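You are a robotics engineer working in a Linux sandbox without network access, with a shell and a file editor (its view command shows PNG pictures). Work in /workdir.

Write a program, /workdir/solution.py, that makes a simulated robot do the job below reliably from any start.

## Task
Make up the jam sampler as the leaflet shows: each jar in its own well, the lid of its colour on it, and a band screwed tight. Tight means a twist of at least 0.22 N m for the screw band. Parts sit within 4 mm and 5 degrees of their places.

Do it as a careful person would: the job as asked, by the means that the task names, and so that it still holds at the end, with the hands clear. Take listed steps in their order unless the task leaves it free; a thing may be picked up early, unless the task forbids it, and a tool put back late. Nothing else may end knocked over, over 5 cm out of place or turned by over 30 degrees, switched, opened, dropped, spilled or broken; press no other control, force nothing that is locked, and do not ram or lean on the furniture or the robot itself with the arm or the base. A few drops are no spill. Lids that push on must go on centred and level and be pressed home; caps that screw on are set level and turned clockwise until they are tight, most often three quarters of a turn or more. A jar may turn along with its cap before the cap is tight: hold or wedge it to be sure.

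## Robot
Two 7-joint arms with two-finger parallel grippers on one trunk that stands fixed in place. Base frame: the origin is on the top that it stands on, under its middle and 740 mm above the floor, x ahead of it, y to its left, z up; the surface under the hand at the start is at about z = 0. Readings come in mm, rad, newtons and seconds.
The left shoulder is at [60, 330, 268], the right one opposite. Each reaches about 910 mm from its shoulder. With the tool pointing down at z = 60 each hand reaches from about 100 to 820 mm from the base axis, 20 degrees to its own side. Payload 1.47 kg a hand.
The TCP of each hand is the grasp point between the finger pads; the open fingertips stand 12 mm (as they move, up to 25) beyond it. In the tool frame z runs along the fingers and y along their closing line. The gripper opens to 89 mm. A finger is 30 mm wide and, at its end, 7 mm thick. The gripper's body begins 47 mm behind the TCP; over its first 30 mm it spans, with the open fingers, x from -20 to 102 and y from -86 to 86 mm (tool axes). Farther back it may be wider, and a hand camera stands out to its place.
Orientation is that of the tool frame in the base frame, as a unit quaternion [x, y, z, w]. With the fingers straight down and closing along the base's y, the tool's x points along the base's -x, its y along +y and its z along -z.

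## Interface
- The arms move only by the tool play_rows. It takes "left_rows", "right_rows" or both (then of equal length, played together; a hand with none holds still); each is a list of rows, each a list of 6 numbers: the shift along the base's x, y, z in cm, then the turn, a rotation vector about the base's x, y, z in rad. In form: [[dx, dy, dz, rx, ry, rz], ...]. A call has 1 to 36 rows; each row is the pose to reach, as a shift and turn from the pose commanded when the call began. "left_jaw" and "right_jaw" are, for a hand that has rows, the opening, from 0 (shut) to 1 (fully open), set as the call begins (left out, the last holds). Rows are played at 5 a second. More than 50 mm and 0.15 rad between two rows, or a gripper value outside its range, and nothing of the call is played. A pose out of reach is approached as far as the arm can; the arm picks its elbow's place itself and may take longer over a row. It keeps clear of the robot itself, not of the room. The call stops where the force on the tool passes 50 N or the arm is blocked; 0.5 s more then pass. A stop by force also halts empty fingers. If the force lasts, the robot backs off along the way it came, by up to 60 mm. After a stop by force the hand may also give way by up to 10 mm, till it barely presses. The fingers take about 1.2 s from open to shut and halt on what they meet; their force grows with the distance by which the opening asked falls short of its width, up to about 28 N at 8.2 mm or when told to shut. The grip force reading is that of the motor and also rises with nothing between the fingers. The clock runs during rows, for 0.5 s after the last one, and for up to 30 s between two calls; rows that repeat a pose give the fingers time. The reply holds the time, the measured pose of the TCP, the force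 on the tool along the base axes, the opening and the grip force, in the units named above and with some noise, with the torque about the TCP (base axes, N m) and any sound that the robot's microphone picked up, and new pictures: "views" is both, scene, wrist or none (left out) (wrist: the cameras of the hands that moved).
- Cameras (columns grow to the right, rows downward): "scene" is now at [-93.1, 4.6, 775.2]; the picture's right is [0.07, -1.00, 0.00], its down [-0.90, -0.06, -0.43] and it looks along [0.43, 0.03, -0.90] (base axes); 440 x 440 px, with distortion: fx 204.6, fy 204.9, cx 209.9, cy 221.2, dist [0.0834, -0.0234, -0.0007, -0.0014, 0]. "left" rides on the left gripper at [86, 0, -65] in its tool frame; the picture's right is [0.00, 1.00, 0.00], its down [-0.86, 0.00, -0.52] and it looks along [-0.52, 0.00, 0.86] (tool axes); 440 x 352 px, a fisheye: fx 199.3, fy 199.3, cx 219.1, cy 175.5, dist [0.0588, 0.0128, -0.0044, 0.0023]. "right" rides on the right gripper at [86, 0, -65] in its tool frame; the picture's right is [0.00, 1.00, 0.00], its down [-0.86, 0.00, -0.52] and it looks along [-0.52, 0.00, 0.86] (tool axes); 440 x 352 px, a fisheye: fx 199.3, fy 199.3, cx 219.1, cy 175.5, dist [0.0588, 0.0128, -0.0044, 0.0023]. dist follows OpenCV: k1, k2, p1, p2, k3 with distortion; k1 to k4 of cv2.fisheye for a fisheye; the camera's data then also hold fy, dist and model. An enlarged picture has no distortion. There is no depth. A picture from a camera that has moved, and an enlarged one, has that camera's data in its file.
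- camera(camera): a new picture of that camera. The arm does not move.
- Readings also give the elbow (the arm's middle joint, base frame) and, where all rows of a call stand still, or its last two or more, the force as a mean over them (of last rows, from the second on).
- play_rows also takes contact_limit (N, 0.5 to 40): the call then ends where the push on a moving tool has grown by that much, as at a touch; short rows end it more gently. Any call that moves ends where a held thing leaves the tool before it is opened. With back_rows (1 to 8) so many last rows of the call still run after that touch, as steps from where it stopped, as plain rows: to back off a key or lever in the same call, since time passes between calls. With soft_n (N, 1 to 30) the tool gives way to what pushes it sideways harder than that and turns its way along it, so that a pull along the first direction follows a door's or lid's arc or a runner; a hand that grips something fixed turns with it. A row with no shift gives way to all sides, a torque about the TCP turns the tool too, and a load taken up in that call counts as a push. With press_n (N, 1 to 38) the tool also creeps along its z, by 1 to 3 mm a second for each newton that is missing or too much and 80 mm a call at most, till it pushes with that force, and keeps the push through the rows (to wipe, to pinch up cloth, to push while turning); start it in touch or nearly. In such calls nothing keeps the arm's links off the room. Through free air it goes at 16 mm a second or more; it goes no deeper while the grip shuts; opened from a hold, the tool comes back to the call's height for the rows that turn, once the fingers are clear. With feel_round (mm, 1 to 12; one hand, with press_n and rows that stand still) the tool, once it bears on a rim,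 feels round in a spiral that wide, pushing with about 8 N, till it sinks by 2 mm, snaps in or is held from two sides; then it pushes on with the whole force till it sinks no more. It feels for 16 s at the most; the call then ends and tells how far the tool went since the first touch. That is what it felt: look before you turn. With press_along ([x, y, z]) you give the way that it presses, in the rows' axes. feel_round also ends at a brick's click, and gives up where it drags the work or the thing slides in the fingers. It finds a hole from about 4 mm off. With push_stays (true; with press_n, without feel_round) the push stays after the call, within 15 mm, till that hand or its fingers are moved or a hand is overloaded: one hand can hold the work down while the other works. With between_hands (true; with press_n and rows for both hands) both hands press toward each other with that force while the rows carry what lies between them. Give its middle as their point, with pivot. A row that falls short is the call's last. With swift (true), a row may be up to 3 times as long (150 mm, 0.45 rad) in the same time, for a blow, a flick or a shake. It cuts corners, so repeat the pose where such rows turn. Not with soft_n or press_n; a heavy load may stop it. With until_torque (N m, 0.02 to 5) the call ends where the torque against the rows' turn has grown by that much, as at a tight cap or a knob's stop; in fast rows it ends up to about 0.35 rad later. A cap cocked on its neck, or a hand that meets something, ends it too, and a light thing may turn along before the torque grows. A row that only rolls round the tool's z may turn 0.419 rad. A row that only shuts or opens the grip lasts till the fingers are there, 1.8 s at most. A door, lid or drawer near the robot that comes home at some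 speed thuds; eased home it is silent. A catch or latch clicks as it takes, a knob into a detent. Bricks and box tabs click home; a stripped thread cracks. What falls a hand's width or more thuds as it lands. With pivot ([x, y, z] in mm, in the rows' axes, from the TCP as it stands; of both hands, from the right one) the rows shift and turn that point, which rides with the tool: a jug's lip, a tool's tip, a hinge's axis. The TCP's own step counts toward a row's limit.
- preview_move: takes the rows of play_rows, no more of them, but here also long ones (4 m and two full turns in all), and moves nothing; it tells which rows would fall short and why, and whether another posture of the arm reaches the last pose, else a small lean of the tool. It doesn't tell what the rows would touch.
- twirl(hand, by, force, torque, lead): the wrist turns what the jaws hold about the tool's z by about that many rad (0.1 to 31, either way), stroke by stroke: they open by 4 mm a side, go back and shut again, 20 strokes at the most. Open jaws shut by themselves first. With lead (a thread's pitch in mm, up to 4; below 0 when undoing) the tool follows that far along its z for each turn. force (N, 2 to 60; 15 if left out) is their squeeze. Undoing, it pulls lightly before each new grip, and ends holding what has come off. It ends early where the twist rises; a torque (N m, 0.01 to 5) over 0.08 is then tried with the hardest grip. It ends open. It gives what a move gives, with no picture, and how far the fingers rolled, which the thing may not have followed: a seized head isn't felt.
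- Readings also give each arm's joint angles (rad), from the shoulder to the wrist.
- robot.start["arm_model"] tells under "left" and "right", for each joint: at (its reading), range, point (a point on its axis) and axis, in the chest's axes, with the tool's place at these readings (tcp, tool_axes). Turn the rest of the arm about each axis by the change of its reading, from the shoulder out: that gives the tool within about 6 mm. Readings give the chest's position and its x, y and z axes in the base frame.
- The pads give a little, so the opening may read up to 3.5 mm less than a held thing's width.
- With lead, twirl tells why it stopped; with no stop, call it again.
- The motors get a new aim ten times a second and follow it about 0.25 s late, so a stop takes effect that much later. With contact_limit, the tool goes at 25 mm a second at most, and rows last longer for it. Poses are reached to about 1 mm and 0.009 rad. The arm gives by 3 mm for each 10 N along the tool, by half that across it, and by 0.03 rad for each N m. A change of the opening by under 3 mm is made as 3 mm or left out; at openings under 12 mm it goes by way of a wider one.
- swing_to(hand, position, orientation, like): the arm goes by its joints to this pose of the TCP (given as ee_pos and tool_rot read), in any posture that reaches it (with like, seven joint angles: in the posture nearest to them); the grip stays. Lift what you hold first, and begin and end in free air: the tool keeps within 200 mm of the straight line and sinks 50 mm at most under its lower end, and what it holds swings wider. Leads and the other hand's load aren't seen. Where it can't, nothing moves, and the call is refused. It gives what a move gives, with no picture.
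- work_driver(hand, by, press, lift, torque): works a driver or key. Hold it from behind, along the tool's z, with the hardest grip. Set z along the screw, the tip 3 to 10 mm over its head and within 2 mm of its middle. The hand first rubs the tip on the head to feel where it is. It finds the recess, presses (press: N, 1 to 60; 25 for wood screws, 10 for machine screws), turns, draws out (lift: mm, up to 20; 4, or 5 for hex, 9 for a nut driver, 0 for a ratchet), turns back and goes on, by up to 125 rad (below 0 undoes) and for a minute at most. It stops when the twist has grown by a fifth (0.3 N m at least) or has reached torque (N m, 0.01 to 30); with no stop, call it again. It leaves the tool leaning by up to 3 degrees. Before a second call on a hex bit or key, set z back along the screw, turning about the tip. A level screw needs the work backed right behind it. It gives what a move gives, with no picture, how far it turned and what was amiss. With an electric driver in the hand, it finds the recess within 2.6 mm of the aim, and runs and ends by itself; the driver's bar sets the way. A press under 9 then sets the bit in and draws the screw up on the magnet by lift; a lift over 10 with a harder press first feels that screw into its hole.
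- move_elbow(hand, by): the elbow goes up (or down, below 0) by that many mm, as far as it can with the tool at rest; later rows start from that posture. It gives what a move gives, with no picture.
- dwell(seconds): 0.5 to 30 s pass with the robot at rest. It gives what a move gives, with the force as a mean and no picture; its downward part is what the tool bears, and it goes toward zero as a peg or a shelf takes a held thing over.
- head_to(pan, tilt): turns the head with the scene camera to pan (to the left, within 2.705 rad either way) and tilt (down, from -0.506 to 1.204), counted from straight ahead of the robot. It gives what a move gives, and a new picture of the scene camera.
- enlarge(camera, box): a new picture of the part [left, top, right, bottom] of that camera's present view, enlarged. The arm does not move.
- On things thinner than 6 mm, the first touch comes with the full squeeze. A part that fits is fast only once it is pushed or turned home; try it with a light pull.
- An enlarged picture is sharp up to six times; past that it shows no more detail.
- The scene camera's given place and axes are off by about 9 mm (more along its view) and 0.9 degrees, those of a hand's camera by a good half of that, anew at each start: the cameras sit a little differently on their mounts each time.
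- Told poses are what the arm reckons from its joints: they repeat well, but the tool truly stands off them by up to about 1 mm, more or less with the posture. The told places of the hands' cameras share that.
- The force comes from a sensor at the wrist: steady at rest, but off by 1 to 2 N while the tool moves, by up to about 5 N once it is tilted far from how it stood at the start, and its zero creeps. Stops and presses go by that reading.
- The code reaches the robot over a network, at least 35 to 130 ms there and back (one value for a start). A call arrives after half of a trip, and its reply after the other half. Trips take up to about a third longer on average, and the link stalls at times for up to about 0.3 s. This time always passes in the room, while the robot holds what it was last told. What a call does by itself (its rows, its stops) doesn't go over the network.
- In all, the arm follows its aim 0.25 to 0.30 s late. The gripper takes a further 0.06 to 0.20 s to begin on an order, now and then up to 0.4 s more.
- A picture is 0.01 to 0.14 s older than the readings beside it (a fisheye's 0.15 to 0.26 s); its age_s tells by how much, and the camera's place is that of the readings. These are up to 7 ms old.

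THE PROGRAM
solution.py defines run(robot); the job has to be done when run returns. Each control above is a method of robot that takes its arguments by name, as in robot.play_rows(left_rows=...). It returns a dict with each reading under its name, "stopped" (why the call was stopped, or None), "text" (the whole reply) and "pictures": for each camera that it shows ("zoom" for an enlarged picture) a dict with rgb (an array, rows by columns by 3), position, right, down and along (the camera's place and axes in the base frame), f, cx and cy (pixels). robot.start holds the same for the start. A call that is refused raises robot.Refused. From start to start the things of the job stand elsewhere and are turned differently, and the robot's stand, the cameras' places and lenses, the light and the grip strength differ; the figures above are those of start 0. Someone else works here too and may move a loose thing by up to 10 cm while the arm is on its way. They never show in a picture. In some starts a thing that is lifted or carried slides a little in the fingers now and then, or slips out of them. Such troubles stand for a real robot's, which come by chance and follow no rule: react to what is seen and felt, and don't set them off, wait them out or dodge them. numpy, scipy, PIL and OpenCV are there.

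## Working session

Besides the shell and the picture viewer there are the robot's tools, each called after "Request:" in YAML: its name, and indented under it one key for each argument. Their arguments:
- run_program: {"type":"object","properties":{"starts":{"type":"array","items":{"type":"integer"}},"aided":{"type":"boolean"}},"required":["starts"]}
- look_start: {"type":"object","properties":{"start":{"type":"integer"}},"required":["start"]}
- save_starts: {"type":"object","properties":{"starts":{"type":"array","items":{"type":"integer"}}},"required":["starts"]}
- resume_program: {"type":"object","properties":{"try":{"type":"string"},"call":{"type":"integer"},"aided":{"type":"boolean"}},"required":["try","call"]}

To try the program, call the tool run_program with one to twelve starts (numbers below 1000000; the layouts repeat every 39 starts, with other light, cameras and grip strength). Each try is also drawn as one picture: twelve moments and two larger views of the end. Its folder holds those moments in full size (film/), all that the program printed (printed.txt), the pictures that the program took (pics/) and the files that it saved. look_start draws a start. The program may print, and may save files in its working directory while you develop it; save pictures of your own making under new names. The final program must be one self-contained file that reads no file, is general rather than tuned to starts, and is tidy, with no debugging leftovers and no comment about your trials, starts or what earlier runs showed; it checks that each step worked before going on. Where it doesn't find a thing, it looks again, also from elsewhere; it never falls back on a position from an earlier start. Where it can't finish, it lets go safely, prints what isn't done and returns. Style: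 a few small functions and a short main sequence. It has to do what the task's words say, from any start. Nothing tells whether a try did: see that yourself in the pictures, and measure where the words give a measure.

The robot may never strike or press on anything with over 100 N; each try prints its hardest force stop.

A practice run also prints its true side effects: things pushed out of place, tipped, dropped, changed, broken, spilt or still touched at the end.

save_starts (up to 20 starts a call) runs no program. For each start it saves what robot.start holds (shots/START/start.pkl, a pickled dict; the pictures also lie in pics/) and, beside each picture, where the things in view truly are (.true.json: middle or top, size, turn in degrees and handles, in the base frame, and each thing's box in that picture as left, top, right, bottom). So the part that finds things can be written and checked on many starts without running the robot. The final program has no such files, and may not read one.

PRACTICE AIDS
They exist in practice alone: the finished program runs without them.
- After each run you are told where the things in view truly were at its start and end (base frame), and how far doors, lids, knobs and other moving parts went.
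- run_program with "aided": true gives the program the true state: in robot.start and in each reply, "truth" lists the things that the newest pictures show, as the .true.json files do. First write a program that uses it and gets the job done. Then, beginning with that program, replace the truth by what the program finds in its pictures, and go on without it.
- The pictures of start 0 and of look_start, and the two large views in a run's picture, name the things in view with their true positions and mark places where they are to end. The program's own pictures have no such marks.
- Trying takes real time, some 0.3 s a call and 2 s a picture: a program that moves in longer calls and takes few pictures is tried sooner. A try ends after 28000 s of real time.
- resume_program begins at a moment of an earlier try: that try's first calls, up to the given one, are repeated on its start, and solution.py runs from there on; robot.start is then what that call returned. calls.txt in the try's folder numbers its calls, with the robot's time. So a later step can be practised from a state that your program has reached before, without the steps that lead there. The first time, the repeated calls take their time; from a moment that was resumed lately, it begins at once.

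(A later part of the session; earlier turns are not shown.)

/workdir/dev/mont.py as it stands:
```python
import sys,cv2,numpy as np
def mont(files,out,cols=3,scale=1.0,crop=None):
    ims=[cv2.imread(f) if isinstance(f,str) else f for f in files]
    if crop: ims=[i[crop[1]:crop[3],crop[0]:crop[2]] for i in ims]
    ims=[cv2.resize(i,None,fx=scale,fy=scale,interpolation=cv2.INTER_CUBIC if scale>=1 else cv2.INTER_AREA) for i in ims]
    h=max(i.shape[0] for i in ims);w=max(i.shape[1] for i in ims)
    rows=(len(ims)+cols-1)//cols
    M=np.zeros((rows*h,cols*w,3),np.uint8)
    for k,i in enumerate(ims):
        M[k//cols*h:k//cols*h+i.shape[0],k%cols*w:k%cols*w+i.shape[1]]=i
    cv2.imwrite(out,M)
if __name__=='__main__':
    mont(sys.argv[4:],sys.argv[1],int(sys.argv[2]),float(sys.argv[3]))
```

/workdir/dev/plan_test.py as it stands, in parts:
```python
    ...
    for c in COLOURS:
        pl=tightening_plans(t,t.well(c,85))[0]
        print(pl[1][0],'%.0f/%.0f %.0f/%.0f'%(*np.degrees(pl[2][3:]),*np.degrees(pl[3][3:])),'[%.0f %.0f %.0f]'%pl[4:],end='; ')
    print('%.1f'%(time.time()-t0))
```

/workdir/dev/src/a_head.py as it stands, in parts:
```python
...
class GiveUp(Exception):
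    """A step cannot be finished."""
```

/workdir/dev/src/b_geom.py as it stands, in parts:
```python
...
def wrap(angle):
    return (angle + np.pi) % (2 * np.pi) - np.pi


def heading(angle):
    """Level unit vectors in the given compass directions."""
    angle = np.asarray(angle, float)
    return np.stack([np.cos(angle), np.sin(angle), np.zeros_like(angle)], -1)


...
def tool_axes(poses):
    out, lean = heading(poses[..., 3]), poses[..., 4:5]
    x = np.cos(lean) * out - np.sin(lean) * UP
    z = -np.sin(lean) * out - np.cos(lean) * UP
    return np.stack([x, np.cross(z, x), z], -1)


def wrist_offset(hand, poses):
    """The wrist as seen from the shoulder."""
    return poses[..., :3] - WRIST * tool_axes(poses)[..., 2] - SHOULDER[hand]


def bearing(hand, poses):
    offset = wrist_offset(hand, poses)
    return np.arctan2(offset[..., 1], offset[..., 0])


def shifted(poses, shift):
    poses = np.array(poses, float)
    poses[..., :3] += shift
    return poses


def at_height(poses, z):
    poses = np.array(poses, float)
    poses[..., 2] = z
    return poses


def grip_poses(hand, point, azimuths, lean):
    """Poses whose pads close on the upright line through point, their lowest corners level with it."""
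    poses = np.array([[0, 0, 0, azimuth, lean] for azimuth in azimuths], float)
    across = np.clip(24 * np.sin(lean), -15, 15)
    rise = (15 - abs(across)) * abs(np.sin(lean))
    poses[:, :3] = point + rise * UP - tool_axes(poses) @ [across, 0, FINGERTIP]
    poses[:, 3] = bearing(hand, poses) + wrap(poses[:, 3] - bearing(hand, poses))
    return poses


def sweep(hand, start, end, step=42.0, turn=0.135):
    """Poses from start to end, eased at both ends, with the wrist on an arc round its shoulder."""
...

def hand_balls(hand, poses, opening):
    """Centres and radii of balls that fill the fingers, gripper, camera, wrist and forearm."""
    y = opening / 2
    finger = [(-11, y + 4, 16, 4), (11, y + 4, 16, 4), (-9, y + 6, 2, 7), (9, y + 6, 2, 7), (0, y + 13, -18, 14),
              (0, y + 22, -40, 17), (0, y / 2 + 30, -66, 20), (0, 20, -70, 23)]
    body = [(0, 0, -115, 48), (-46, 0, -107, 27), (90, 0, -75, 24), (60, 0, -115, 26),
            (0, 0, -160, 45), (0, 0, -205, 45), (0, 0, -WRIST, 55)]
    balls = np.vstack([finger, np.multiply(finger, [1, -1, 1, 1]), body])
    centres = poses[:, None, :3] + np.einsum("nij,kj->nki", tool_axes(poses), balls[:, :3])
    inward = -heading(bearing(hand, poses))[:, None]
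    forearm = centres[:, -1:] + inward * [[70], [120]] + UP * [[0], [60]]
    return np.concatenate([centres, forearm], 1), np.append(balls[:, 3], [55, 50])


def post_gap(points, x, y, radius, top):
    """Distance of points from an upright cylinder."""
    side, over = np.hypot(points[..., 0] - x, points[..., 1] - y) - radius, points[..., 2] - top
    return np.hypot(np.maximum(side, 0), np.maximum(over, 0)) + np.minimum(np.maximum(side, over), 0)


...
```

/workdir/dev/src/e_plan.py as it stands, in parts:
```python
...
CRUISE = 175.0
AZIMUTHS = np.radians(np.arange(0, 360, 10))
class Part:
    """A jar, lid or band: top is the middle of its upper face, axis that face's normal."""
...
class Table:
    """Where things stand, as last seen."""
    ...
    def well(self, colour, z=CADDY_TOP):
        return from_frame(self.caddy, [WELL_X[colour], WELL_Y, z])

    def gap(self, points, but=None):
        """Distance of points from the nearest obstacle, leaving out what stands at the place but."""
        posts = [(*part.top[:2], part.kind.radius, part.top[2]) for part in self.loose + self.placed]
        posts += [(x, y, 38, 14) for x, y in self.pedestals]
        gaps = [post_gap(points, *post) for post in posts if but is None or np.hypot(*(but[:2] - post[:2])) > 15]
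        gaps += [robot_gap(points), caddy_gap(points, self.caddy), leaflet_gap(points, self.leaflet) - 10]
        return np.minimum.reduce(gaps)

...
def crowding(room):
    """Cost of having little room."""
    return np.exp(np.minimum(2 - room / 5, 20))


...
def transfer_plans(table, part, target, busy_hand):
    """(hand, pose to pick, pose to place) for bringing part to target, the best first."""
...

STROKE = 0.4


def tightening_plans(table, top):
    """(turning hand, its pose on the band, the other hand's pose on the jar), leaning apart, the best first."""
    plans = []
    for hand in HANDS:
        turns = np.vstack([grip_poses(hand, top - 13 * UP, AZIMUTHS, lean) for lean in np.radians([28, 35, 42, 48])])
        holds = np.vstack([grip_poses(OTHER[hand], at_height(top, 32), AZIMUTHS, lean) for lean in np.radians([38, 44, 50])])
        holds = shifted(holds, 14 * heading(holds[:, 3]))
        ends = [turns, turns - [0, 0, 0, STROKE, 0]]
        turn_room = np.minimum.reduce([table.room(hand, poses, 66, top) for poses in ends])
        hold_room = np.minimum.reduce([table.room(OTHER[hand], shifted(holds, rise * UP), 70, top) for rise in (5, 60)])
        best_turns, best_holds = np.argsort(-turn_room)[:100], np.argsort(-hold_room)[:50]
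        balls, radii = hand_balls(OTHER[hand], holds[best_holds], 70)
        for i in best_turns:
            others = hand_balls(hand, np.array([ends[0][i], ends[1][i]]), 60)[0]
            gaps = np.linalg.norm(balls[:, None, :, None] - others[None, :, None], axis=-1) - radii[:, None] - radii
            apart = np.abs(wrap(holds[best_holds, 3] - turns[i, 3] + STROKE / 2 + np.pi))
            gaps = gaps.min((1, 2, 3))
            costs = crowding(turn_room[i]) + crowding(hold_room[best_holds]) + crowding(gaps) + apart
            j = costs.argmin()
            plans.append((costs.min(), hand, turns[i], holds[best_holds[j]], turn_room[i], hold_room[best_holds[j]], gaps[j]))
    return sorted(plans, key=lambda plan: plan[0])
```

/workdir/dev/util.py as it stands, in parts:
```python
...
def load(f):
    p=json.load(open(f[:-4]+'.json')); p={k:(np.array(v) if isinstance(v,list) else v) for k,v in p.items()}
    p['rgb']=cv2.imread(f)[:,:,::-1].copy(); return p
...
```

```bash
cd /workdir; python3 - <<'E'
import re
f='dev/src/b_geom.py'; s=open(f).read()
a=s.index('def hand_balls'); b=s.index('def post_gap')
s=s[:a]+'''def forearm(hand, poses):
    """Points along the forearm, from the wrist to an elbow that stands straight up."""
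    outward = heading(bearing(hand, poses))
    end = wrist_offset(hand, poses) - 76 * outward
    span = np.linalg.norm(end, axis=-1, keepdims=True)
    pitch = np.arcsin(end[:, 2:] / span) + np.arccos(np.clip((span**2 + 298**2 - 351**2) / (2 * 298 * span), -1, 1))
    elbow = 298 * (np.cos(pitch) * outward + np.sin(pitch) * UP)
    return SHOULDER[hand] + np.linspace(end, elbow, 6, axis=1)


def arm_balls(hand, poses, opening):
    """Centres and radii of balls that fill the fingers, gripper, camera, wrist and forearm."""
    y = opening / 2
    finger = [(-11, y + 4, 16, 4), (11, y + 4, 16, 4), (-9, y + 6, 2, 7), (9, y + 6, 2, 7), (0, y + 13, -18, 14),
              (0, y + 22, -40, 17), (0, y / 2 + 30, -66, 20), (0, 20, -70, 23)]
    body = [(0, 0, -115, 48), (-46, 0, -105, 30), (90, 0, -75, 24), (60, 0, -115, 26),
            (0, 0, -160, 45), (0, 0, -205, 45), (0, 0, -WRIST, 55)]
    balls = np.vstack([finger, np.multiply(finger, [1, -1, 1, 1]), body])
    centres = poses[:, None, :3] + np.einsum("nij,kj->nki", tool_axes(poses), balls[:, :3])
    return np.concatenate([centres, forearm(hand, poses)], 1), np.append(balls[:, 3], [52, 55, 60, 65, 70, 75])


def arms_gap(hand, poses, other_pose):
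    """For each pose of one arm, its distance from the other arm."""
    centres, radii = arm_balls(hand, poses, 70)
    others = arm_balls(OTHER[hand], other_pose[None], 62)[0][0]
    return (np.linalg.norm(centres[:, :, None] - others, axis=-1) - radii[:, None] - radii).min((1, 2))


'''+s[b:]
open(f,'w').write(s)
f='dev/src/e_plan.py'; s=open(f).read()
s=s.replace('hand_balls','arm_balls').replace('(x, y, 38, 14)','(x, y, 36, 20)')
a=s.index('def tightening_plans')
s=s[:a]+'''def tightening_plans(table, top, busy_hand):
    """(cost, turning hand, its pose on the band, the other hand's on the jar), leaning apart, the best first."""
    plans = []
    for hand in HANDS:
        other = OTHER[hand]
        turns = np.vstack([grip_poses(hand, top - 13 * UP, AZIMUTHS, lean) for lean in np.radians([28, 35, 42, 48])])
        holds = np.vstack([grip_poses(other, at_height(top, 32), AZIMUTHS, lean) for lean in np.radians([38, 44, 50])])
        holds = shifted(holds, 14 * heading(holds[:, 3]))
        turn_costs = crowding(np.minimum(table.room(hand, turns, 66, top), table.room(hand, turns - STROKE, 66, top)))
        turn_costs += np.abs(np.linalg.norm(wrist_offset(hand, turns), axis=1) - 420) / 300 + 0.3 * (hand != busy_hand)
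        hold_costs = crowding(np.minimum(table.room(other, shifted(holds, 5 * UP), 70, top),
                                         table.room(other, backed_off(holds), 70, top)))
        hold_costs += np.abs(np.linalg.norm(wrist_offset(other, holds), axis=1) - 420) / 300 + 3 * np.abs(holds[:, 4] - 0.77)
        few = np.argsort(hold_costs)[:60]
        for i in np.argsort(turn_costs)[:110]:
            gap = np.minimum(arms_gap(other, holds[few], turns[i]), arms_gap(other, holds[few], turns[i] - STROKE))
            costs = turn_costs[i] + hold_costs[few] + crowding(gap) + 4 * np.abs(holds[few, 4] + turns[i, 4] - 1.5)
            costs += np.abs(wrap(holds[few, 3] - turns[i, 3] + STROKE[3] / 3 + np.pi))
            plans.append((costs.min(), hand, turns[i], holds[few[costs.argmin()]]))
    return sorted(plans, key=lambda plan: plan[0])


def route(table, hand, start, goal, other_pose):
    """Corners of the roomiest way from start to goal: straight over, drawn in toward the shoulder, or high."""
    def drawn_in(pose, radius):
        return shifted(pose, min(radius - np.linalg.norm(wrist_offset(hand, pose)[:2]), 0) * heading(bearing(hand, pose)))

    ways = []
    for z, radius in product((CRUISE, 340), (700, 420, 300)):
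        first, last = (at_height(pose, max(pose[2], z)) for pose in (start, goal))
        for corners in ([first, drawn_in(first, radius), drawn_in(last, radius), last],
                        [first, drawn_in(last, radius), last], [first, drawn_in(first, radius), last]):
            poses = path(hand, [start, *corners, goal])
            aloft = poses[poses[:, 2] >= CRUISE - 1]
            room = min(table.room(hand, shifted(aloft, -40 * UP), 74).min(), arms_gap(hand, aloft, other_pose).min())
            ways.append((crowding(room) + len(poses) / 20, [*corners, goal]))
    return min(ways, key=lambda way: way[0])[1]


'''
s=s.replace('STROKE = 0.4','STROKE = np.array([0, 0, 0, 0.4, 0])')
open(f,'w').write(s)
f='dev/src/b_geom.py'; s=open(f).read()
s=s.replace('def grip_poses','''def backed_off(poses, distance=70):
    return shifted(poses, -distance * tool_axes(poses)[..., 2])


def grip_poses''')
s=s.replace('def forearm','''def path(hand, corners):
    """Poses through all corners, after the first."""
    kept = [corners[0]]
    for corner in corners[1:-1]:
        if min(np.abs((corner - near) * [1, 1, 1, 100, 100]).max() for near in (kept[-1], corners[-1])) > 3:
            kept.append(corner)
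    return np.vstack([sweep(hand, *leg) for leg in zip(kept, kept[1:] + corners[-1:])])


def forearm''')
open(f,'w').write(s)
E
cat > dev/src/f_arms.py <<'E'
# ---------------------------------------------------------------- moving

def parking_pose(hand):
    azimuth = 1.25 * SIDE[hand]
    return np.array([*at_height(SHOULDER[hand] + 400 * heading(azimuth), 320), azimuth, 0])


class Arms:
    """The robot's two arms, moved by poses."""

    def __init__(self, robot, table):
        self.robot, self.table, self.now = robot, table, robot.start
        self.busy = "right"

    def read(self, hand, name):
        return np.array(self.now[f"{hand}_{name}"], float)

    def axes(self, hand):
        return Rotation.from_quat(self.read(hand, "tool_rot")).as_matrix()

    def pose(self, hand):
        """The measured pose, its azimuth wound as the last joint is."""
        axes = self.axes(hand)
        angles = np.arctan2(axes[0, 1], -axes[1, 1]), np.arctan2(-axes[2, 0], -axes[2, 2])
        pose = np.append(self.read(hand, "ee_pos"), angles)
        middle = bearing(hand, pose) + 0.3 * SIDE[hand] * self.read(hand, "joint angles")[6]
        pose[3] = middle + wrap(pose[3] - middle)
        return pose

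    def rows(self, hand, poses):
        turns = Rotation.from_matrix(tool_axes(poses) @ self.axes(hand).T).as_rotvec()
        return np.hstack([(poses[:, :3] - self.read(hand, "ee_pos")) / 10, turns])

    def play(self, hand, rows, opening=None, **options):
        """Plays rows; true if something stopped them."""
        options[f"{hand}_rows"] = np.asarray(rows, float).tolist()
        if opening is not None:
            options[f"{hand}_jaw"] = opening / FULL_OPENING
        self.now = self.robot.play_rows(**options)
        return bool(self.now["stopped"])

    def set_jaws(self, hand, opening):
        self.play(hand, np.zeros((1, 6)), opening)

    def reaches(self, hand, corners):
        poses = path(hand, [self.pose(hand), *corners])
        poses = poses[np.linspace(len(poses) - 1, 0, min(len(poses), 36)).astype(int)[::-1]]
        return "every row is in reach" in self.robot.preview_move(**{f"{hand}_rows": self.rows(hand, poses).tolist()})

    def move(self, hand, *corners, opening=None):
        """Moves through free air; true if it arrived."""
        poses = path(hand, [self.pose(hand), *corners])
        while len(poses):
            rows = self.rows(hand, poses[:36])
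            rows = rows[:np.append(np.linalg.norm(rows[:, 3:], axis=1) > 3, True).argmax()]
            if self.play(hand, rows, opening) or np.linalg.norm(self.pose(hand)[:3] - poses[len(rows) - 1, :3]) > 7:
                return False
            poses = poses[len(rows):]
        return True

    def feel(self, hand, goal, limit=3.0):
        """Creeps to goal; true if it touched something on the way."""
        start = self.pose(hand)
        count = int(np.clip(np.linalg.norm(goal[:3] - start[:3]) / 4, 2, 36))
        return self.play(hand, self.rows(hand, np.linspace(start, goal, count + 1)[1:]), contact_limit=limit)

    def way_to(self, hand, goal):
        return route(self.table, hand, self.pose(hand), goal, self.pose(OTHER[hand]))

    def travel(self, hand, goal, opening=None):
        return self.move(hand, *self.way_to(hand, goal), opening=opening)

    def park(self, hand):
        if np.linalg.norm(self.pose(hand) - parking_pose(hand)) > 20 and not self.travel(hand, parking_pose(hand)):
            raise GiveUp(f"the {hand} arm cannot get out of the way")

    def call_up(self, hand):
        """Clears the table for this hand."""
        self.park(OTHER[hand])
        self.busy = hand

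    def stand_back(self):
        """Parks both arms by a high way, before anything on the table is known."""
        for hand in sorted(HANDS, key=lambda hand: -SIDE[hand] * self.pose(hand)[1]):
            self.move(hand, at_height(self.pose(hand), 320), parking_pose(hand))


E
cat > dev/dbg.py <<'E'

# ======== debug appendix
import time, pickle
np.set_printoptions(precision=1,suppress=True,linewidth=220)
FL={'strawberry':'red','grape':'purple','peach':'orange','mint':'green'}
def table_of(T,t=None):
    t=t or Table(); t.loose=[]
    for x in T:
        n=x['name']; c=x['centre']; top=[c[0],c[1],x['foot_top_z'][1]]
        if n=='jam caddy': t.caddy=np.array([c[0],c[1],np.radians(x['yaw'])])
        elif 'leaflet' in n: t.leaflet=np.array([c[0],c[1],np.radians(x['yaw'])])
        elif n.endswith('jam jar'): t.loose.append(Part(JAR,FL[n.split()[0]],top))
        elif n.endswith('flat lid'): t.loose.append(Part(LID,n.split()[0],top)); t.pedestals.append(c[:2])
        elif n=='screw band': t.loose.append(Part(BAND,None,top))
    return t
def deg(p): return np.r_[p[:3],np.degrees(p[3:])]
class Logged:
    def __init__(s,robot): s.r=robot; s.start=robot.start; s.Refused=robot.Refused; s.n=0; s.log=[]; s.last=robot.start; s.truth=robot.start.get('truth')
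    def __getattr__(s,name):
        def f(**k):
            s.n+=1; t0=time.time()
            try: r=getattr(s.r,name)(**k)
            except s.Refused as e: print('   REFUSED',name,e); raise
            if 'left_ee_pos' in r: s.last=r
            if r.get('truth'): s.truth=r['truth']
            h='left' if ('left_rows' in k or 'left' in (k.get('hand'),k.get('camera'))) else 'right'
            if name=='preview_move':
                if 'every row' not in r['text']: print(f'  #{s.n} preview',r['text'][:230])
            elif name in('play_rows','swing_to','dwell','move_elbow'):
                R=Rotation.from_quat(r[h+'_tool_rot']).as_matrix()
                o={a:b for a,b in k.items() if 'rows' not in a and a!='pivot'}
                print(f"  #{s.n} t{r['time']:.0f} {h[0]} n{len(k.get(h+'_rows',[]))}",np.array(r[h+'_ee_pos']),'%.0f/%.1f'%(np.degrees(np.arctan2(R[0,1],-R[1,1])),np.degrees(np.arctan2(-R[2,0],-R[2,2]))),'F',np.array(r[h+'_contact_force']),'Tz',r[h+'_wrist_torque'][2],'w',r[h+'_width'],'q',np.array(r[h+'_joint angles']),' '.join(f'{a[-9:]}={b:.2f}' if isinstance(b,float) else f'{a[-9:]}={b}' for a,b in o.items()),(r['stopped'] or '')[11:110])
            if r.get('pictures'):
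                for c,p in r['pictures'].items():
                    q={a:b for a,b in p.items() if a!='rgb'}; q['png']=cv2.imencode('.png',np.ascontiguousarray(p['rgb'][:,:,::-1]))[1].tobytes()
                    q.update(cam=k.get('camera',c),n=s.n,truth=r.get('truth'),tag=TAG[0],readings={a:b for a,b in s.last.items() if a.startswith(('left_','right_','time'))})
                    with open('log.pkl','ab') as g: pickle.dump(q,g)
            return r
        return f
TAG=['']
E
cat > dev/collect.py <<'E'
def run(robot):
    robot=Logged(robot); t=Table(); A=Arms(robot,t)
    A.stand_back()
    TAG[0]='survey'
    T={}
    def note(r):
        for x in r['truth']: T[(x['name'],tuple(x['centre']))]=x
    note(robot.head_to(pan=0.0,tilt=1.1))
    note(robot.enlarge(camera='scene',box=[50,90,250,290])); note(robot.enlarge(camera='scene',box=[180,90,380,290]))
    for h in HANDS: note(robot.camera(camera=h))
    table_of(T.values(),t); print('leaflet',t.leaflet)
    for h in HANDS:
        A.call_up(h); TAG[0]='calib'
        d=t.caddy[:2]-SHOULDER[h][:2]; b=np.arctan2(d[1],d[0]); r=np.clip(np.hypot(*d),290,600)
        for roll,z,side in((0,290,0),(1.6,200,-40),(-1.6,200,40)):
            p=np.array([*at_height(SHOULDER[h]+r*heading(b)+side*heading(b+np.pi/2),z),b+roll,0])
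            A.travel(h,p); robot.dwell(seconds=0.5); robot.camera(camera=h)
        n=0
        for kind in (JAR,LID,BAND):
            n=0
            for p in [p for p in t.loose if p.kind is kind]:
                pl=transfer_plans(t,p,t.well(p.colour or 'orange',kind.end_top),None)[0]
                if pl[1]!=h or n>=2: continue
                n+=1; TAG[0]='hover '+kind.name
                hov=at_height(pl[2],122); w=A.way_to(h,hov)
                print(kind.name,p.top,deg(pl[2]),A.reaches(h,w+[pl[2]]))
                A.move(h,*w,opening=kind.opening)
                robot.enlarge(camera=h,box=[130,70,310,250])
E
cat > dev/build.sh <<'E'
#!/bin/bash
cd /workdir; cat dev/src/*.py "$@" > solution.py; python3 -m py_compile solution.py && wc -l solution.py
E
chmod +x dev/build.sh; dev/build.sh dev/dbg.py dev/collect.py
sed -i "s/tightening_plans(t,t.well(c,85))\[0\]/tightening_plans(t,t.well(c,85),'right')[0]/; s/'\[%.0f %.0f %.0f\]'%pl\[4:\]/'[%.1f]'%pl[0]/" dev/plan_test.py; python3 dev/plan_test.py | cut -d'|' -f3 | cat -n
```

```text
438 solution.py
     1	 r 220/42 40/44 [3.2]; l 0/42 180/44 [4.5]; r 0/42 -180/44 [4.7]; r 10/42 -170/44 [3.4]; 6.0
     2	 l -40/42 140/44 [3.5]; l -180/35 -10/50 [4.8]; l -180/35 -10/50 [5.0]; l -200/35 -30/50 [3.9]; 5.7
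     3	 r 200/35 30/50 [3.5]; r -0/42 -180/44 [4.4]; r 0/42 -180/44 [5.6]; l -200/42 -30/44 [3.6]; 5.9
     4	 r -70/35 80/50 [3.6]; r -40/42 80/50 [6.4]; r 140/28 -30/38 [12.9]; l 20/28 190/50 [4.2]; 5.7
     5	 r -30/42 -210/44 [3.2]; r -0/42 -180/44 [5.4]; l -180/48 -0/38 [6.7]; l -200/42 -20/44 [4.0]; 5.6
     6	 r -80/42 90/44 [3.4]; l 90/35 -80/50 [5.7]; r 220/28 30/38 [8.2]; r -20/35 -190/50 [4.6]; 5.7
     7	 r 130/42 -10/50 [6.6]; r 140/28 -10/50 [5.6]; r 140/28 -10/50 [5.1]; r 230/28 40/50 [4.3]; 5.9
     8	 l 120/48 -70/38 [6.5]; r 230/28 0/44 [10.2]; r 220/42 0/44 [6.9]; l 50/42 220/44 [3.7]; 5.6
     9	 l 10/28 180/44 [5.5]; r -40/42 80/50 [6.5]; r -40/35 80/50 [4.6]; l 100/42 -80/44 [3.4]; 6.3
    10	 l 100/35 -70/50 [3.7]; r -70/35 60/50 [6.0]; l -150/35 60/50 [6.4]; r -50/28 60/50 [9.8]; 6.1
    11	 r -80/42 90/44 [3.1]; l 90/35 -80/50 [5.6]; r -30/42 90/50 [8.2]; l -30/35 160/50 [4.3]; 6.3
    12	 r -80/35 90/50 [3.3]; r -30/35 90/50 [5.8]; r -30/42 90/50 [8.1]; l -30/35 160/50 [4.2]; 6.3
    13	 r 200/35 30/50 [3.1]; r 210/42 30/44 [7.2]; r 40/35 -150/50 [5.9]; l 80/42 -100/44 [3.5]; 6.2
    14	 r -70/42 100/44 [3.2]; l 100/35 -70/50 [4.6]; l -10/35 110/50 [4.8]; l 20/28 190/44 [9.1]; 6.1
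    15	 r 200/35 30/50 [3.4]; r 0/42 -180/44 [4.6]; r 0/42 -180/44 [4.2]; l -200/48 -30/38 [4.0]; 6.1
    16	 r -30/42 -210/44 [3.2]; l -180/42 0/44 [4.6]; l -180/42 -0/44 [5.6]; l -200/42 -20/44 [3.9]; 6.0
    17	 r 220/42 40/44 [3.4]; r 190/42 -0/38 [9.3]; r 190/48 0/38 [8.8]; r 150/42 -30/44 [3.4]; 6.2
    18	 r 190/42 10/44 [3.5]; r 0/42 -180/44 [7.2]; l 0/35 170/50 [6.6]; l -200/42 -20/44 [3.5]; 6.3
    19	 r 200/42 20/44 [3.5]; r 0/42 -180/44 [4.4]; r 0/42 -180/44 [4.3]; l -200/42 -20/44 [3.8]; 6.2
    20	 r 200/35 30/50 [3.5]; r 0/42 -180/44 [5.4]; r -0/42 -180/44 [5.1]; l -190/42 -20/44 [3.7]; 6.1
    21	 l -30/42 150/44 [3.6]; r -0/42 -180/44 [4.2]; r -0/48 -180/38 [6.3]; l -200/42 -40/44 [4.2]; 5.8
    22	 r -60/28 60/50 [6.2]; l -150/35 60/50 [5.0]; r -60/35 60/50 [4.5]; l 100/35 -70/50 [3.6]; 5.9
    23	 r 200/42 20/44 [3.4]; r -0/42 -180/44 [4.4]; l -180/42 0/44 [4.6]; l -200/42 -20/44 [3.6]; 6.1
    24	 r -90/42 80/44 [3.2]; r -80/35 90/50 [4.2]; r -30/35 90/50 [4.9]; l 0/28 170/50 [4.5]; 6.0
    25	 r 210/35 60/50 [3.8]; r -20/42 -200/44 [5.0]; r -20/48 -200/38 [6.6]; l -200/35 -30/50 [3.4]; 6.1
    26	 l 10/28 180/50 [4.5]; r -30/35 90/50 [4.6]; r -80/35 90/50 [4.0]; r -90/42 80/44 [3.2]; 6.2
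    27	 l 10/28 180/44 [6.5]; l -180/28 -10/38 [8.9]; r -80/35 90/50 [5.8]; r -80/42 90/44 [3.0]; 6.0
    28	 r -30/42 -210/44 [3.2]; l -180/42 0/44 [4.6]; l -180/42 0/44 [4.8]; l -200/42 -20/44 [3.9]; 5.9
    29	 r 200/42 20/44 [3.4]; r -0/42 -180/44 [4.5]; r 0/42 -180/44 [4.5]; l -200/42 -30/44 [3.7]; 6.1
    30	 r -80/42 90/44 [3.3]; r -70/35 100/50 [5.5]; l 70/42 -80/44 [7.9]; r 40/28 -110/44 [6.9]; 6.3
    31	 r -50/35 120/50 [3.9]; l -40/35 170/50 [5.3]; r -40/35 -190/50 [4.8]; r -20/35 -190/50 [3.6]; 6.4
    32	 r -80/42 90/44 [3.6]; l 90/35 -60/50 [5.1]; r 180/35 -60/50 [5.9]; r -10/42 -190/44 [8.5]; 6.1
    33	 l -200/42 -20/44 [3.6]; l -170/42 0/38 [9.6]; l -0/42 180/44 [7.3]; l -40/42 140/44 [3.7]; 5.9
    34	 r -90/35 80/50 [3.6]; r -40/35 80/50 [4.7]; r 160/28 -30/38 [8.2]; l 20/28 190/38 [12.5]; 5.8
    35	 r -90/42 80/44 [3.1]; r -80/35 90/50 [4.4]; l -190/28 -20/38 [7.4]; r 110/35 -20/44 [56.5]; 6.0
    36	 r -80/42 80/44 [3.6]; l 60/35 -90/50 [5.2]; l -140/28 20/38 [10.4]; l -170/48 20/38 [18.3]; 6.1
    37	 r -30/42 -210/44 [3.2]; r -0/42 -180/44 [6.8]; l -190/48 0/38 [8.6]; l -200/35 -30/50 [4.1]; 6.0
    38	 l -10/35 110/50 [5.8]; l 80/35 -70/50 [5.2]; l 100/35 -70/50 [4.8]; r -70/42 100/44 [2.9]; 5.9
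    39	 l 0/42 170/44 [3.6]; r -0/35 -190/50 [6.6]; l 10/35 180/50 [6.0]; l -190/42 -20/44 [3.6]; 5.9
```

Request:
run_program:
  starts: [3,7]
  aided: true

```text
start 3: the program crashed; ended at 14 s after 8 calls; force stops 0; side effects: none; picture: runs/016_start3/film.png
truly, at the start (base frame, mm): jam caddy middle [195.0, -139.0, 14.0], turned 173.0 degrees; strawberry jam jar middle [362.0, 185.0, 35.0], turned -90.0 degrees; red flat lid middle [250.0, -493.0, 22.0], turned -169.0 degrees; grape jam jar middle [83.0, 215.0, 35.0], turned 118.0 degrees; purple flat lid middle [146.0, -424.0, 22.0], turned -169.0 degrees; peach jam jar middle [248.0, 25.0, 35.0], turned 70.0 degrees; orange flat lid middle [232.0, -407.0, 22.0], turned -169.0 degrees; mint jam jar middle [245.0, 177.0, 35.0], turned -164.0 degrees; green flat lid middle [164.0, -510.0, 22.0], turned -169.0 degrees; screw band middle [249.0, -313.0, 7.0], turned -5.0 degrees; screw band middle [370.0, -521.0, 7.0], turned 8.0 degrees; screw band middle [271.0, 353.0, 7.0], turned 143.0 degrees; screw band middle [455.0, 117.0, 7.0], turned -120.0 degrees; green and cream tile middle [200.0, -762.0, 10.0], turned -92.0 degrees; red and cream tile middle [200.0, -682.0, 10.0], turned -89.0 degrees; blue and yellow tile middle [200.0, -602.0, 10.0], turned -92.0 degrees
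truly, at the end (base frame, mm): jam caddy middle [195.0, -139.0, 14.0], turned 173.0 degrees; strawberry jam jar middle [362.0, 185.0, 35.0], turned -90.0 degrees; red flat lid middle [250.0, -493.0, 22.0], turned -169.0 degrees; grape jam jar middle [83.0, 215.0, 35.0], turned 118.0 degrees; purple flat lid middle [146.0, -424.0, 22.0], turned -169.0 degrees; peach jam jar middle [248.0, 25.0, 35.0], turned 70.0 degrees; orange flat lid middle [232.0, -407.0, 22.0], turned -169.0 degrees; mint jam jar middle [245.0, 177.0, 35.0], turned -164.0 degrees; green flat lid middle [164.0, -510.0, 22.0], turned -169.0 degrees; screw band middle [249.0, -313.0, 7.0], turned -5.0 degrees; screw band middle [370.0, -521.0, 7.0], turned 8.0 degrees; screw band middle [271.0, 353.0, 7.0], turned 143.0 degrees; screw band middle [455.0, 117.0, 7.0], turned -120.0 degrees; rotor vane middle [267.0, 740.0, 40.0], turned -90.0 degrees; red and cream tile middle [200.0, -682.0, 10.0], turned -89.0 degrees; green and cream tile middle [200.0, -762.0, 10.0], turned -92.0 degrees
  #1 t4 r n18 [ 186.1 -709.4  319.8] -72/0.0 F [0.  0.1 0.2] Tz 0.0 w 88.8 q [-1.2 -0.3 -0.1  2.1 -0.   1.4  0. ]  
  #2 t10 l n25 [408.9 599.  320.3] -8/-0.1 F [ 0.  -0.2  0.1] Tz 0.0 w 88.8 q [-0.3 -0.1 -0.3  1.9 -0.   1.4 -0.8]  
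  #3 t13 l n11 [186.6 709.5 319.6] 71/-0.0 F [ 0.  -0.1 -0.1] Tz 0.0 w 88.8 q [-0.7 -0.3 -0.5  2.1 -0.1  1.4  0.1]  
leaflet None
Traceback (most recent call last):
  File "solution.py", line 427, in run
    A.travel(h,p); robot.dwell(seconds=0.5); robot.camera(camera=h)
    ~~~~~~~~^^^^^
  File "solution.py", line 354, in travel
    return self.move(hand, *self.way_to(hand, goal), opening=opening)
                            ~~~~~~~~~~~^^^^^^^^^^^^
  File "solution.py", line 351, in way_to
    return route(self.table, hand, self.pose(hand), goal, self.pose(OTHER[hand]))
  File "solution.py", line 279, in route
    room = min(table.room(hand, shifted(aloft, -40 * UP), 74).min(), arms_gap(hand, aloft, other_pose).min())
               ~~~~~~~~~~^^^^^^^^^^^^^^^^^^^^^^^^^^^^^^^^^^^^
  File "solution.py", line 214, in room
    return np.minimum.reduce([(self.gap(centres, but) - radii).min(1),
                               ~~~~~~~~^^^^^^^^^^^^^^
  File "solution.py", line 206, in gap
    gaps += [robot_gap(points), caddy_gap(points, self.caddy), leaflet_gap(points, self.leaflet) - 10]
                                                               ~~~~~~~~~~~^^^^^^^^^^^^^^^^^^^^^^
  File "solution.py", line 168, in leaflet_gap
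    x, y, z = np.moveaxis(np.abs(to_frame(leaflet, points)), -1, 0)
                                 ~~~~~~~~^^^^^^^^^^^^^^^^^
  File "solution.py", line 57, in to_frame
    return from_frame((0, 0, -frame[2]), points - [frame[0], frame[1], 0])
                              ~~~~~^^^
TypeError: 'NoneType' object is not subscriptable

start 7: the program crashed; ended at 14 s after 8 calls; force stops 0; side effects: none; picture: runs/016_start7/film.png
truly, at the start (base frame, mm): jam caddy middle [265.0, 287.0, 14.0], turned -87.0 degrees; strawberry jam jar middle [305.0, 673.0, 35.0], turned -142.0 degrees; red flat lid middle [366.0, -55.0, 22.0], turned 171.0 degrees; grape jam jar middle [501.0, 532.0, 35.0], turned -23.0 degrees; purple flat lid middle [294.0, 46.0, 22.0], turned 171.0 degrees; peach jam jar middle [268.0, 564.0, 35.0], turned 67.0 degrees; orange flat lid middle [381.0, 32.0, 22.0], turned 171.0 degrees; mint jam jar middle [398.0, 311.0, 35.0], turned -37.0 degrees; green flat lid middle [279.0, -41.0, 22.0], turned 171.0 degrees; screw band middle [435.0, -158.0, 7.0], turned -121.0 degrees; screw band middle [104.0, 90.0, 7.0], turned -7.0 degrees; screw band middle [114.0, 430.0, 7.0], turned -70.0 degrees; screw band middle [102.0, 668.0, 7.0], turned 173.0 degrees; lid rest middle [330.0, -5.0, 10.0], turned -99.0 degrees; sampler leaflet middle [587.0, 208.0, 133.0], turned -94.0 degrees; red and cream tile middle [280.0, -202.0, 10.0], turned -85.0 degrees
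truly, at the end (base frame, mm): jam caddy middle [265.0, 287.0, 14.0], turned -87.0 degrees; strawberry jam jar middle [305.0, 673.0, 35.0], turned -142.0 degrees; red flat lid middle [366.0, -55.0, 22.0], turned 171.0 degrees; grape jam jar middle [501.0, 532.0, 35.0], turned -23.0 degrees; purple flat lid middle [294.0, 46.0, 22.0], turned 171.0 degrees; peach jam jar middle [268.0, 564.0, 35.0], turned 67.0 degrees; orange flat lid middle [381.0, 32.0, 22.0], turned 171.0 degrees; mint jam jar middle [398.0, 311.0, 35.0], turned -37.0 degrees; green flat lid middle [279.0, -41.0, 22.0], turned 171.0 degrees; screw band middle [435.0, -158.0, 7.0], turned -121.0 degrees; screw band middle [104.0, 90.0, 7.0], turned -7.0 degrees; screw band middle [114.0, 430.0, 7.0], turned -70.0 degrees; screw band middle [102.0, 668.0, 7.0], turned 173.0 degrees
  #1 t4 l n17 [186.4 709.5 320. ] 72/0.2 F [-0.2 -0.4  0.4] Tz 0.0 w 88.8 q [-1.2 -0.3 -0.1  2.1 -0.   1.4  0. ]  
  #2 t10 r n25 [ 429.1 -565.6  320.1] 8/-0.1 F [-0.3  0.1  0.1] Tz 0.0 w 88.8 q [-0.  -0.2 -0.5  1.9 -0.1  1.4 -0.6]  
  #3 t12 r n11 [ 186.4 -709.4  319.9] -71/0.3 F [-0.1 -0.1  0.1] Tz 0.02 w 88.8 q [-0.4 -0.4 -0.7  2.  -0.2  1.4  0.2]  
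leaflet None
Traceback (most recent call last):
  File "solution.py", line 427, in run
    A.travel(h,p); robot.dwell(seconds=0.5); robot.camera(camera=h)
    ~~~~~~~~^^^^^
  File "solution.py", line 354, in travel
    return self.move(hand, *self.way_to(hand, goal), opening=opening)
                            ~~~~~~~~~~~^^^^^^^^^^^^
  File "solution.py", line 351, in way_to
    return route(self.table, hand, self.pose(hand), goal, self.pose(OTHER[hand]))
  File "solution.py", line 279, in route
    room = min(table.room(hand, shifted(aloft, -40 * UP), 74).min(), arms_gap(hand, aloft, other_pose).min())
               ~~~~~~~~~~^^^^^^^^^^^^^^^^^^^^^^^^^^^^^^^^^^^^
  File "solution.py", line 214, in room
    return np.minimum.reduce([(self.gap(centres, but) - radii).min(1),
                               ~~~~~~~~^^^^^^^^^^^^^^
  File "solution.py", line 206, in gap
    gaps += [robot_gap(points), caddy_gap(points, self.caddy), leaflet_gap(points, self.leaflet) - 10]
                                                               ~~~~~~~~~~~^^^^^^^^^^^^^^^^^^^^^^
  File "solution.py", line 168, in leaflet_gap
    x, y, z = np.moveaxis(np.abs(to_frame(leaflet, points)), -1, 0)
                                 ~~~~~~~~^^^^^^^^^^^^^^^^^
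  File "solution.py", line 57, in to_frame
    return from_frame((0, 0, -frame[2]), points - [frame[0], frame[1], 0])
                              ~~~~~^^^
TypeError: 'NoneType' object is not subscriptable
```

```bash
cd /workdir; ls runs/016_start3 runs/016_start3/pics; python3 dev/mont.py view/a.png 4 1 $(ls runs/016_start3/pics/*.png | tail -5) $(ls runs/016_start7/pics/*.png | tail -5); python3 - <<'E'
import pickle
def rd(f):
    L=[]
    with open(f,'rb') as g:
        while True:
            try: L.append(pickle.load(g))
            except EOFError: return L
for p in rd('/workdir/runs/016_start7/log.pkl'): print(p['cam'],p['n'],p['truth'] and [t['name'] for t in p['truth']])
E
```

```text
runs/016_start3:
calls.txt
film
film.png
log.pkl
pics
printed.txt
solution.py

runs/016_start3/pics:
000_left.json
000_left.png
000_right.json
000_right.png
000_scene.json
000_scene.png
005_scene.json
005_scene.png
006_zoom.json
006_zoom.png
007_zoom.json
007_zoom.png
008_left.json
008_left.png
009_right.json
009_right.png
scene 4 ['jam caddy', 'strawberry jam jar', 'red flat lid', 'grape jam jar', 'purple flat lid', 'peach jam jar', 'orange flat lid', 'mint jam jar', 'green flat lid', 'screw band', 'screw band', 'screw band', 'screw band']
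scene 5 ['jam caddy', 'strawberry jam jar', 'red flat lid', 'grape jam jar', 'purple flat lid', 'peach jam jar', 'orange flat lid', 'mint jam jar', 'green flat lid', 'screw band', 'screw band', 'screw band', 'screw band']
scene 6 ['jam caddy', 'strawberry jam jar', 'red flat lid', 'grape jam jar', 'purple flat lid', 'peach jam jar', 'orange flat lid', 'mint jam jar', 'green flat lid', 'screw band', 'screw band', 'screw band', 'screw band']
left 7 ['jam caddy', 'strawberry jam jar', 'red flat lid', 'grape jam jar', 'purple flat lid', 'peach jam jar', 'orange flat lid', 'mint jam jar', 'green flat lid', 'screw band', 'screw band', 'screw band', 'screw band']
right 8 ['jam caddy', 'strawberry jam jar', 'red flat lid', 'grape jam jar', 'purple flat lid', 'peach jam jar', 'orange flat lid', 'mint jam jar', 'green flat lid', 'screw band', 'screw band', 'screw band', 'screw band']
```

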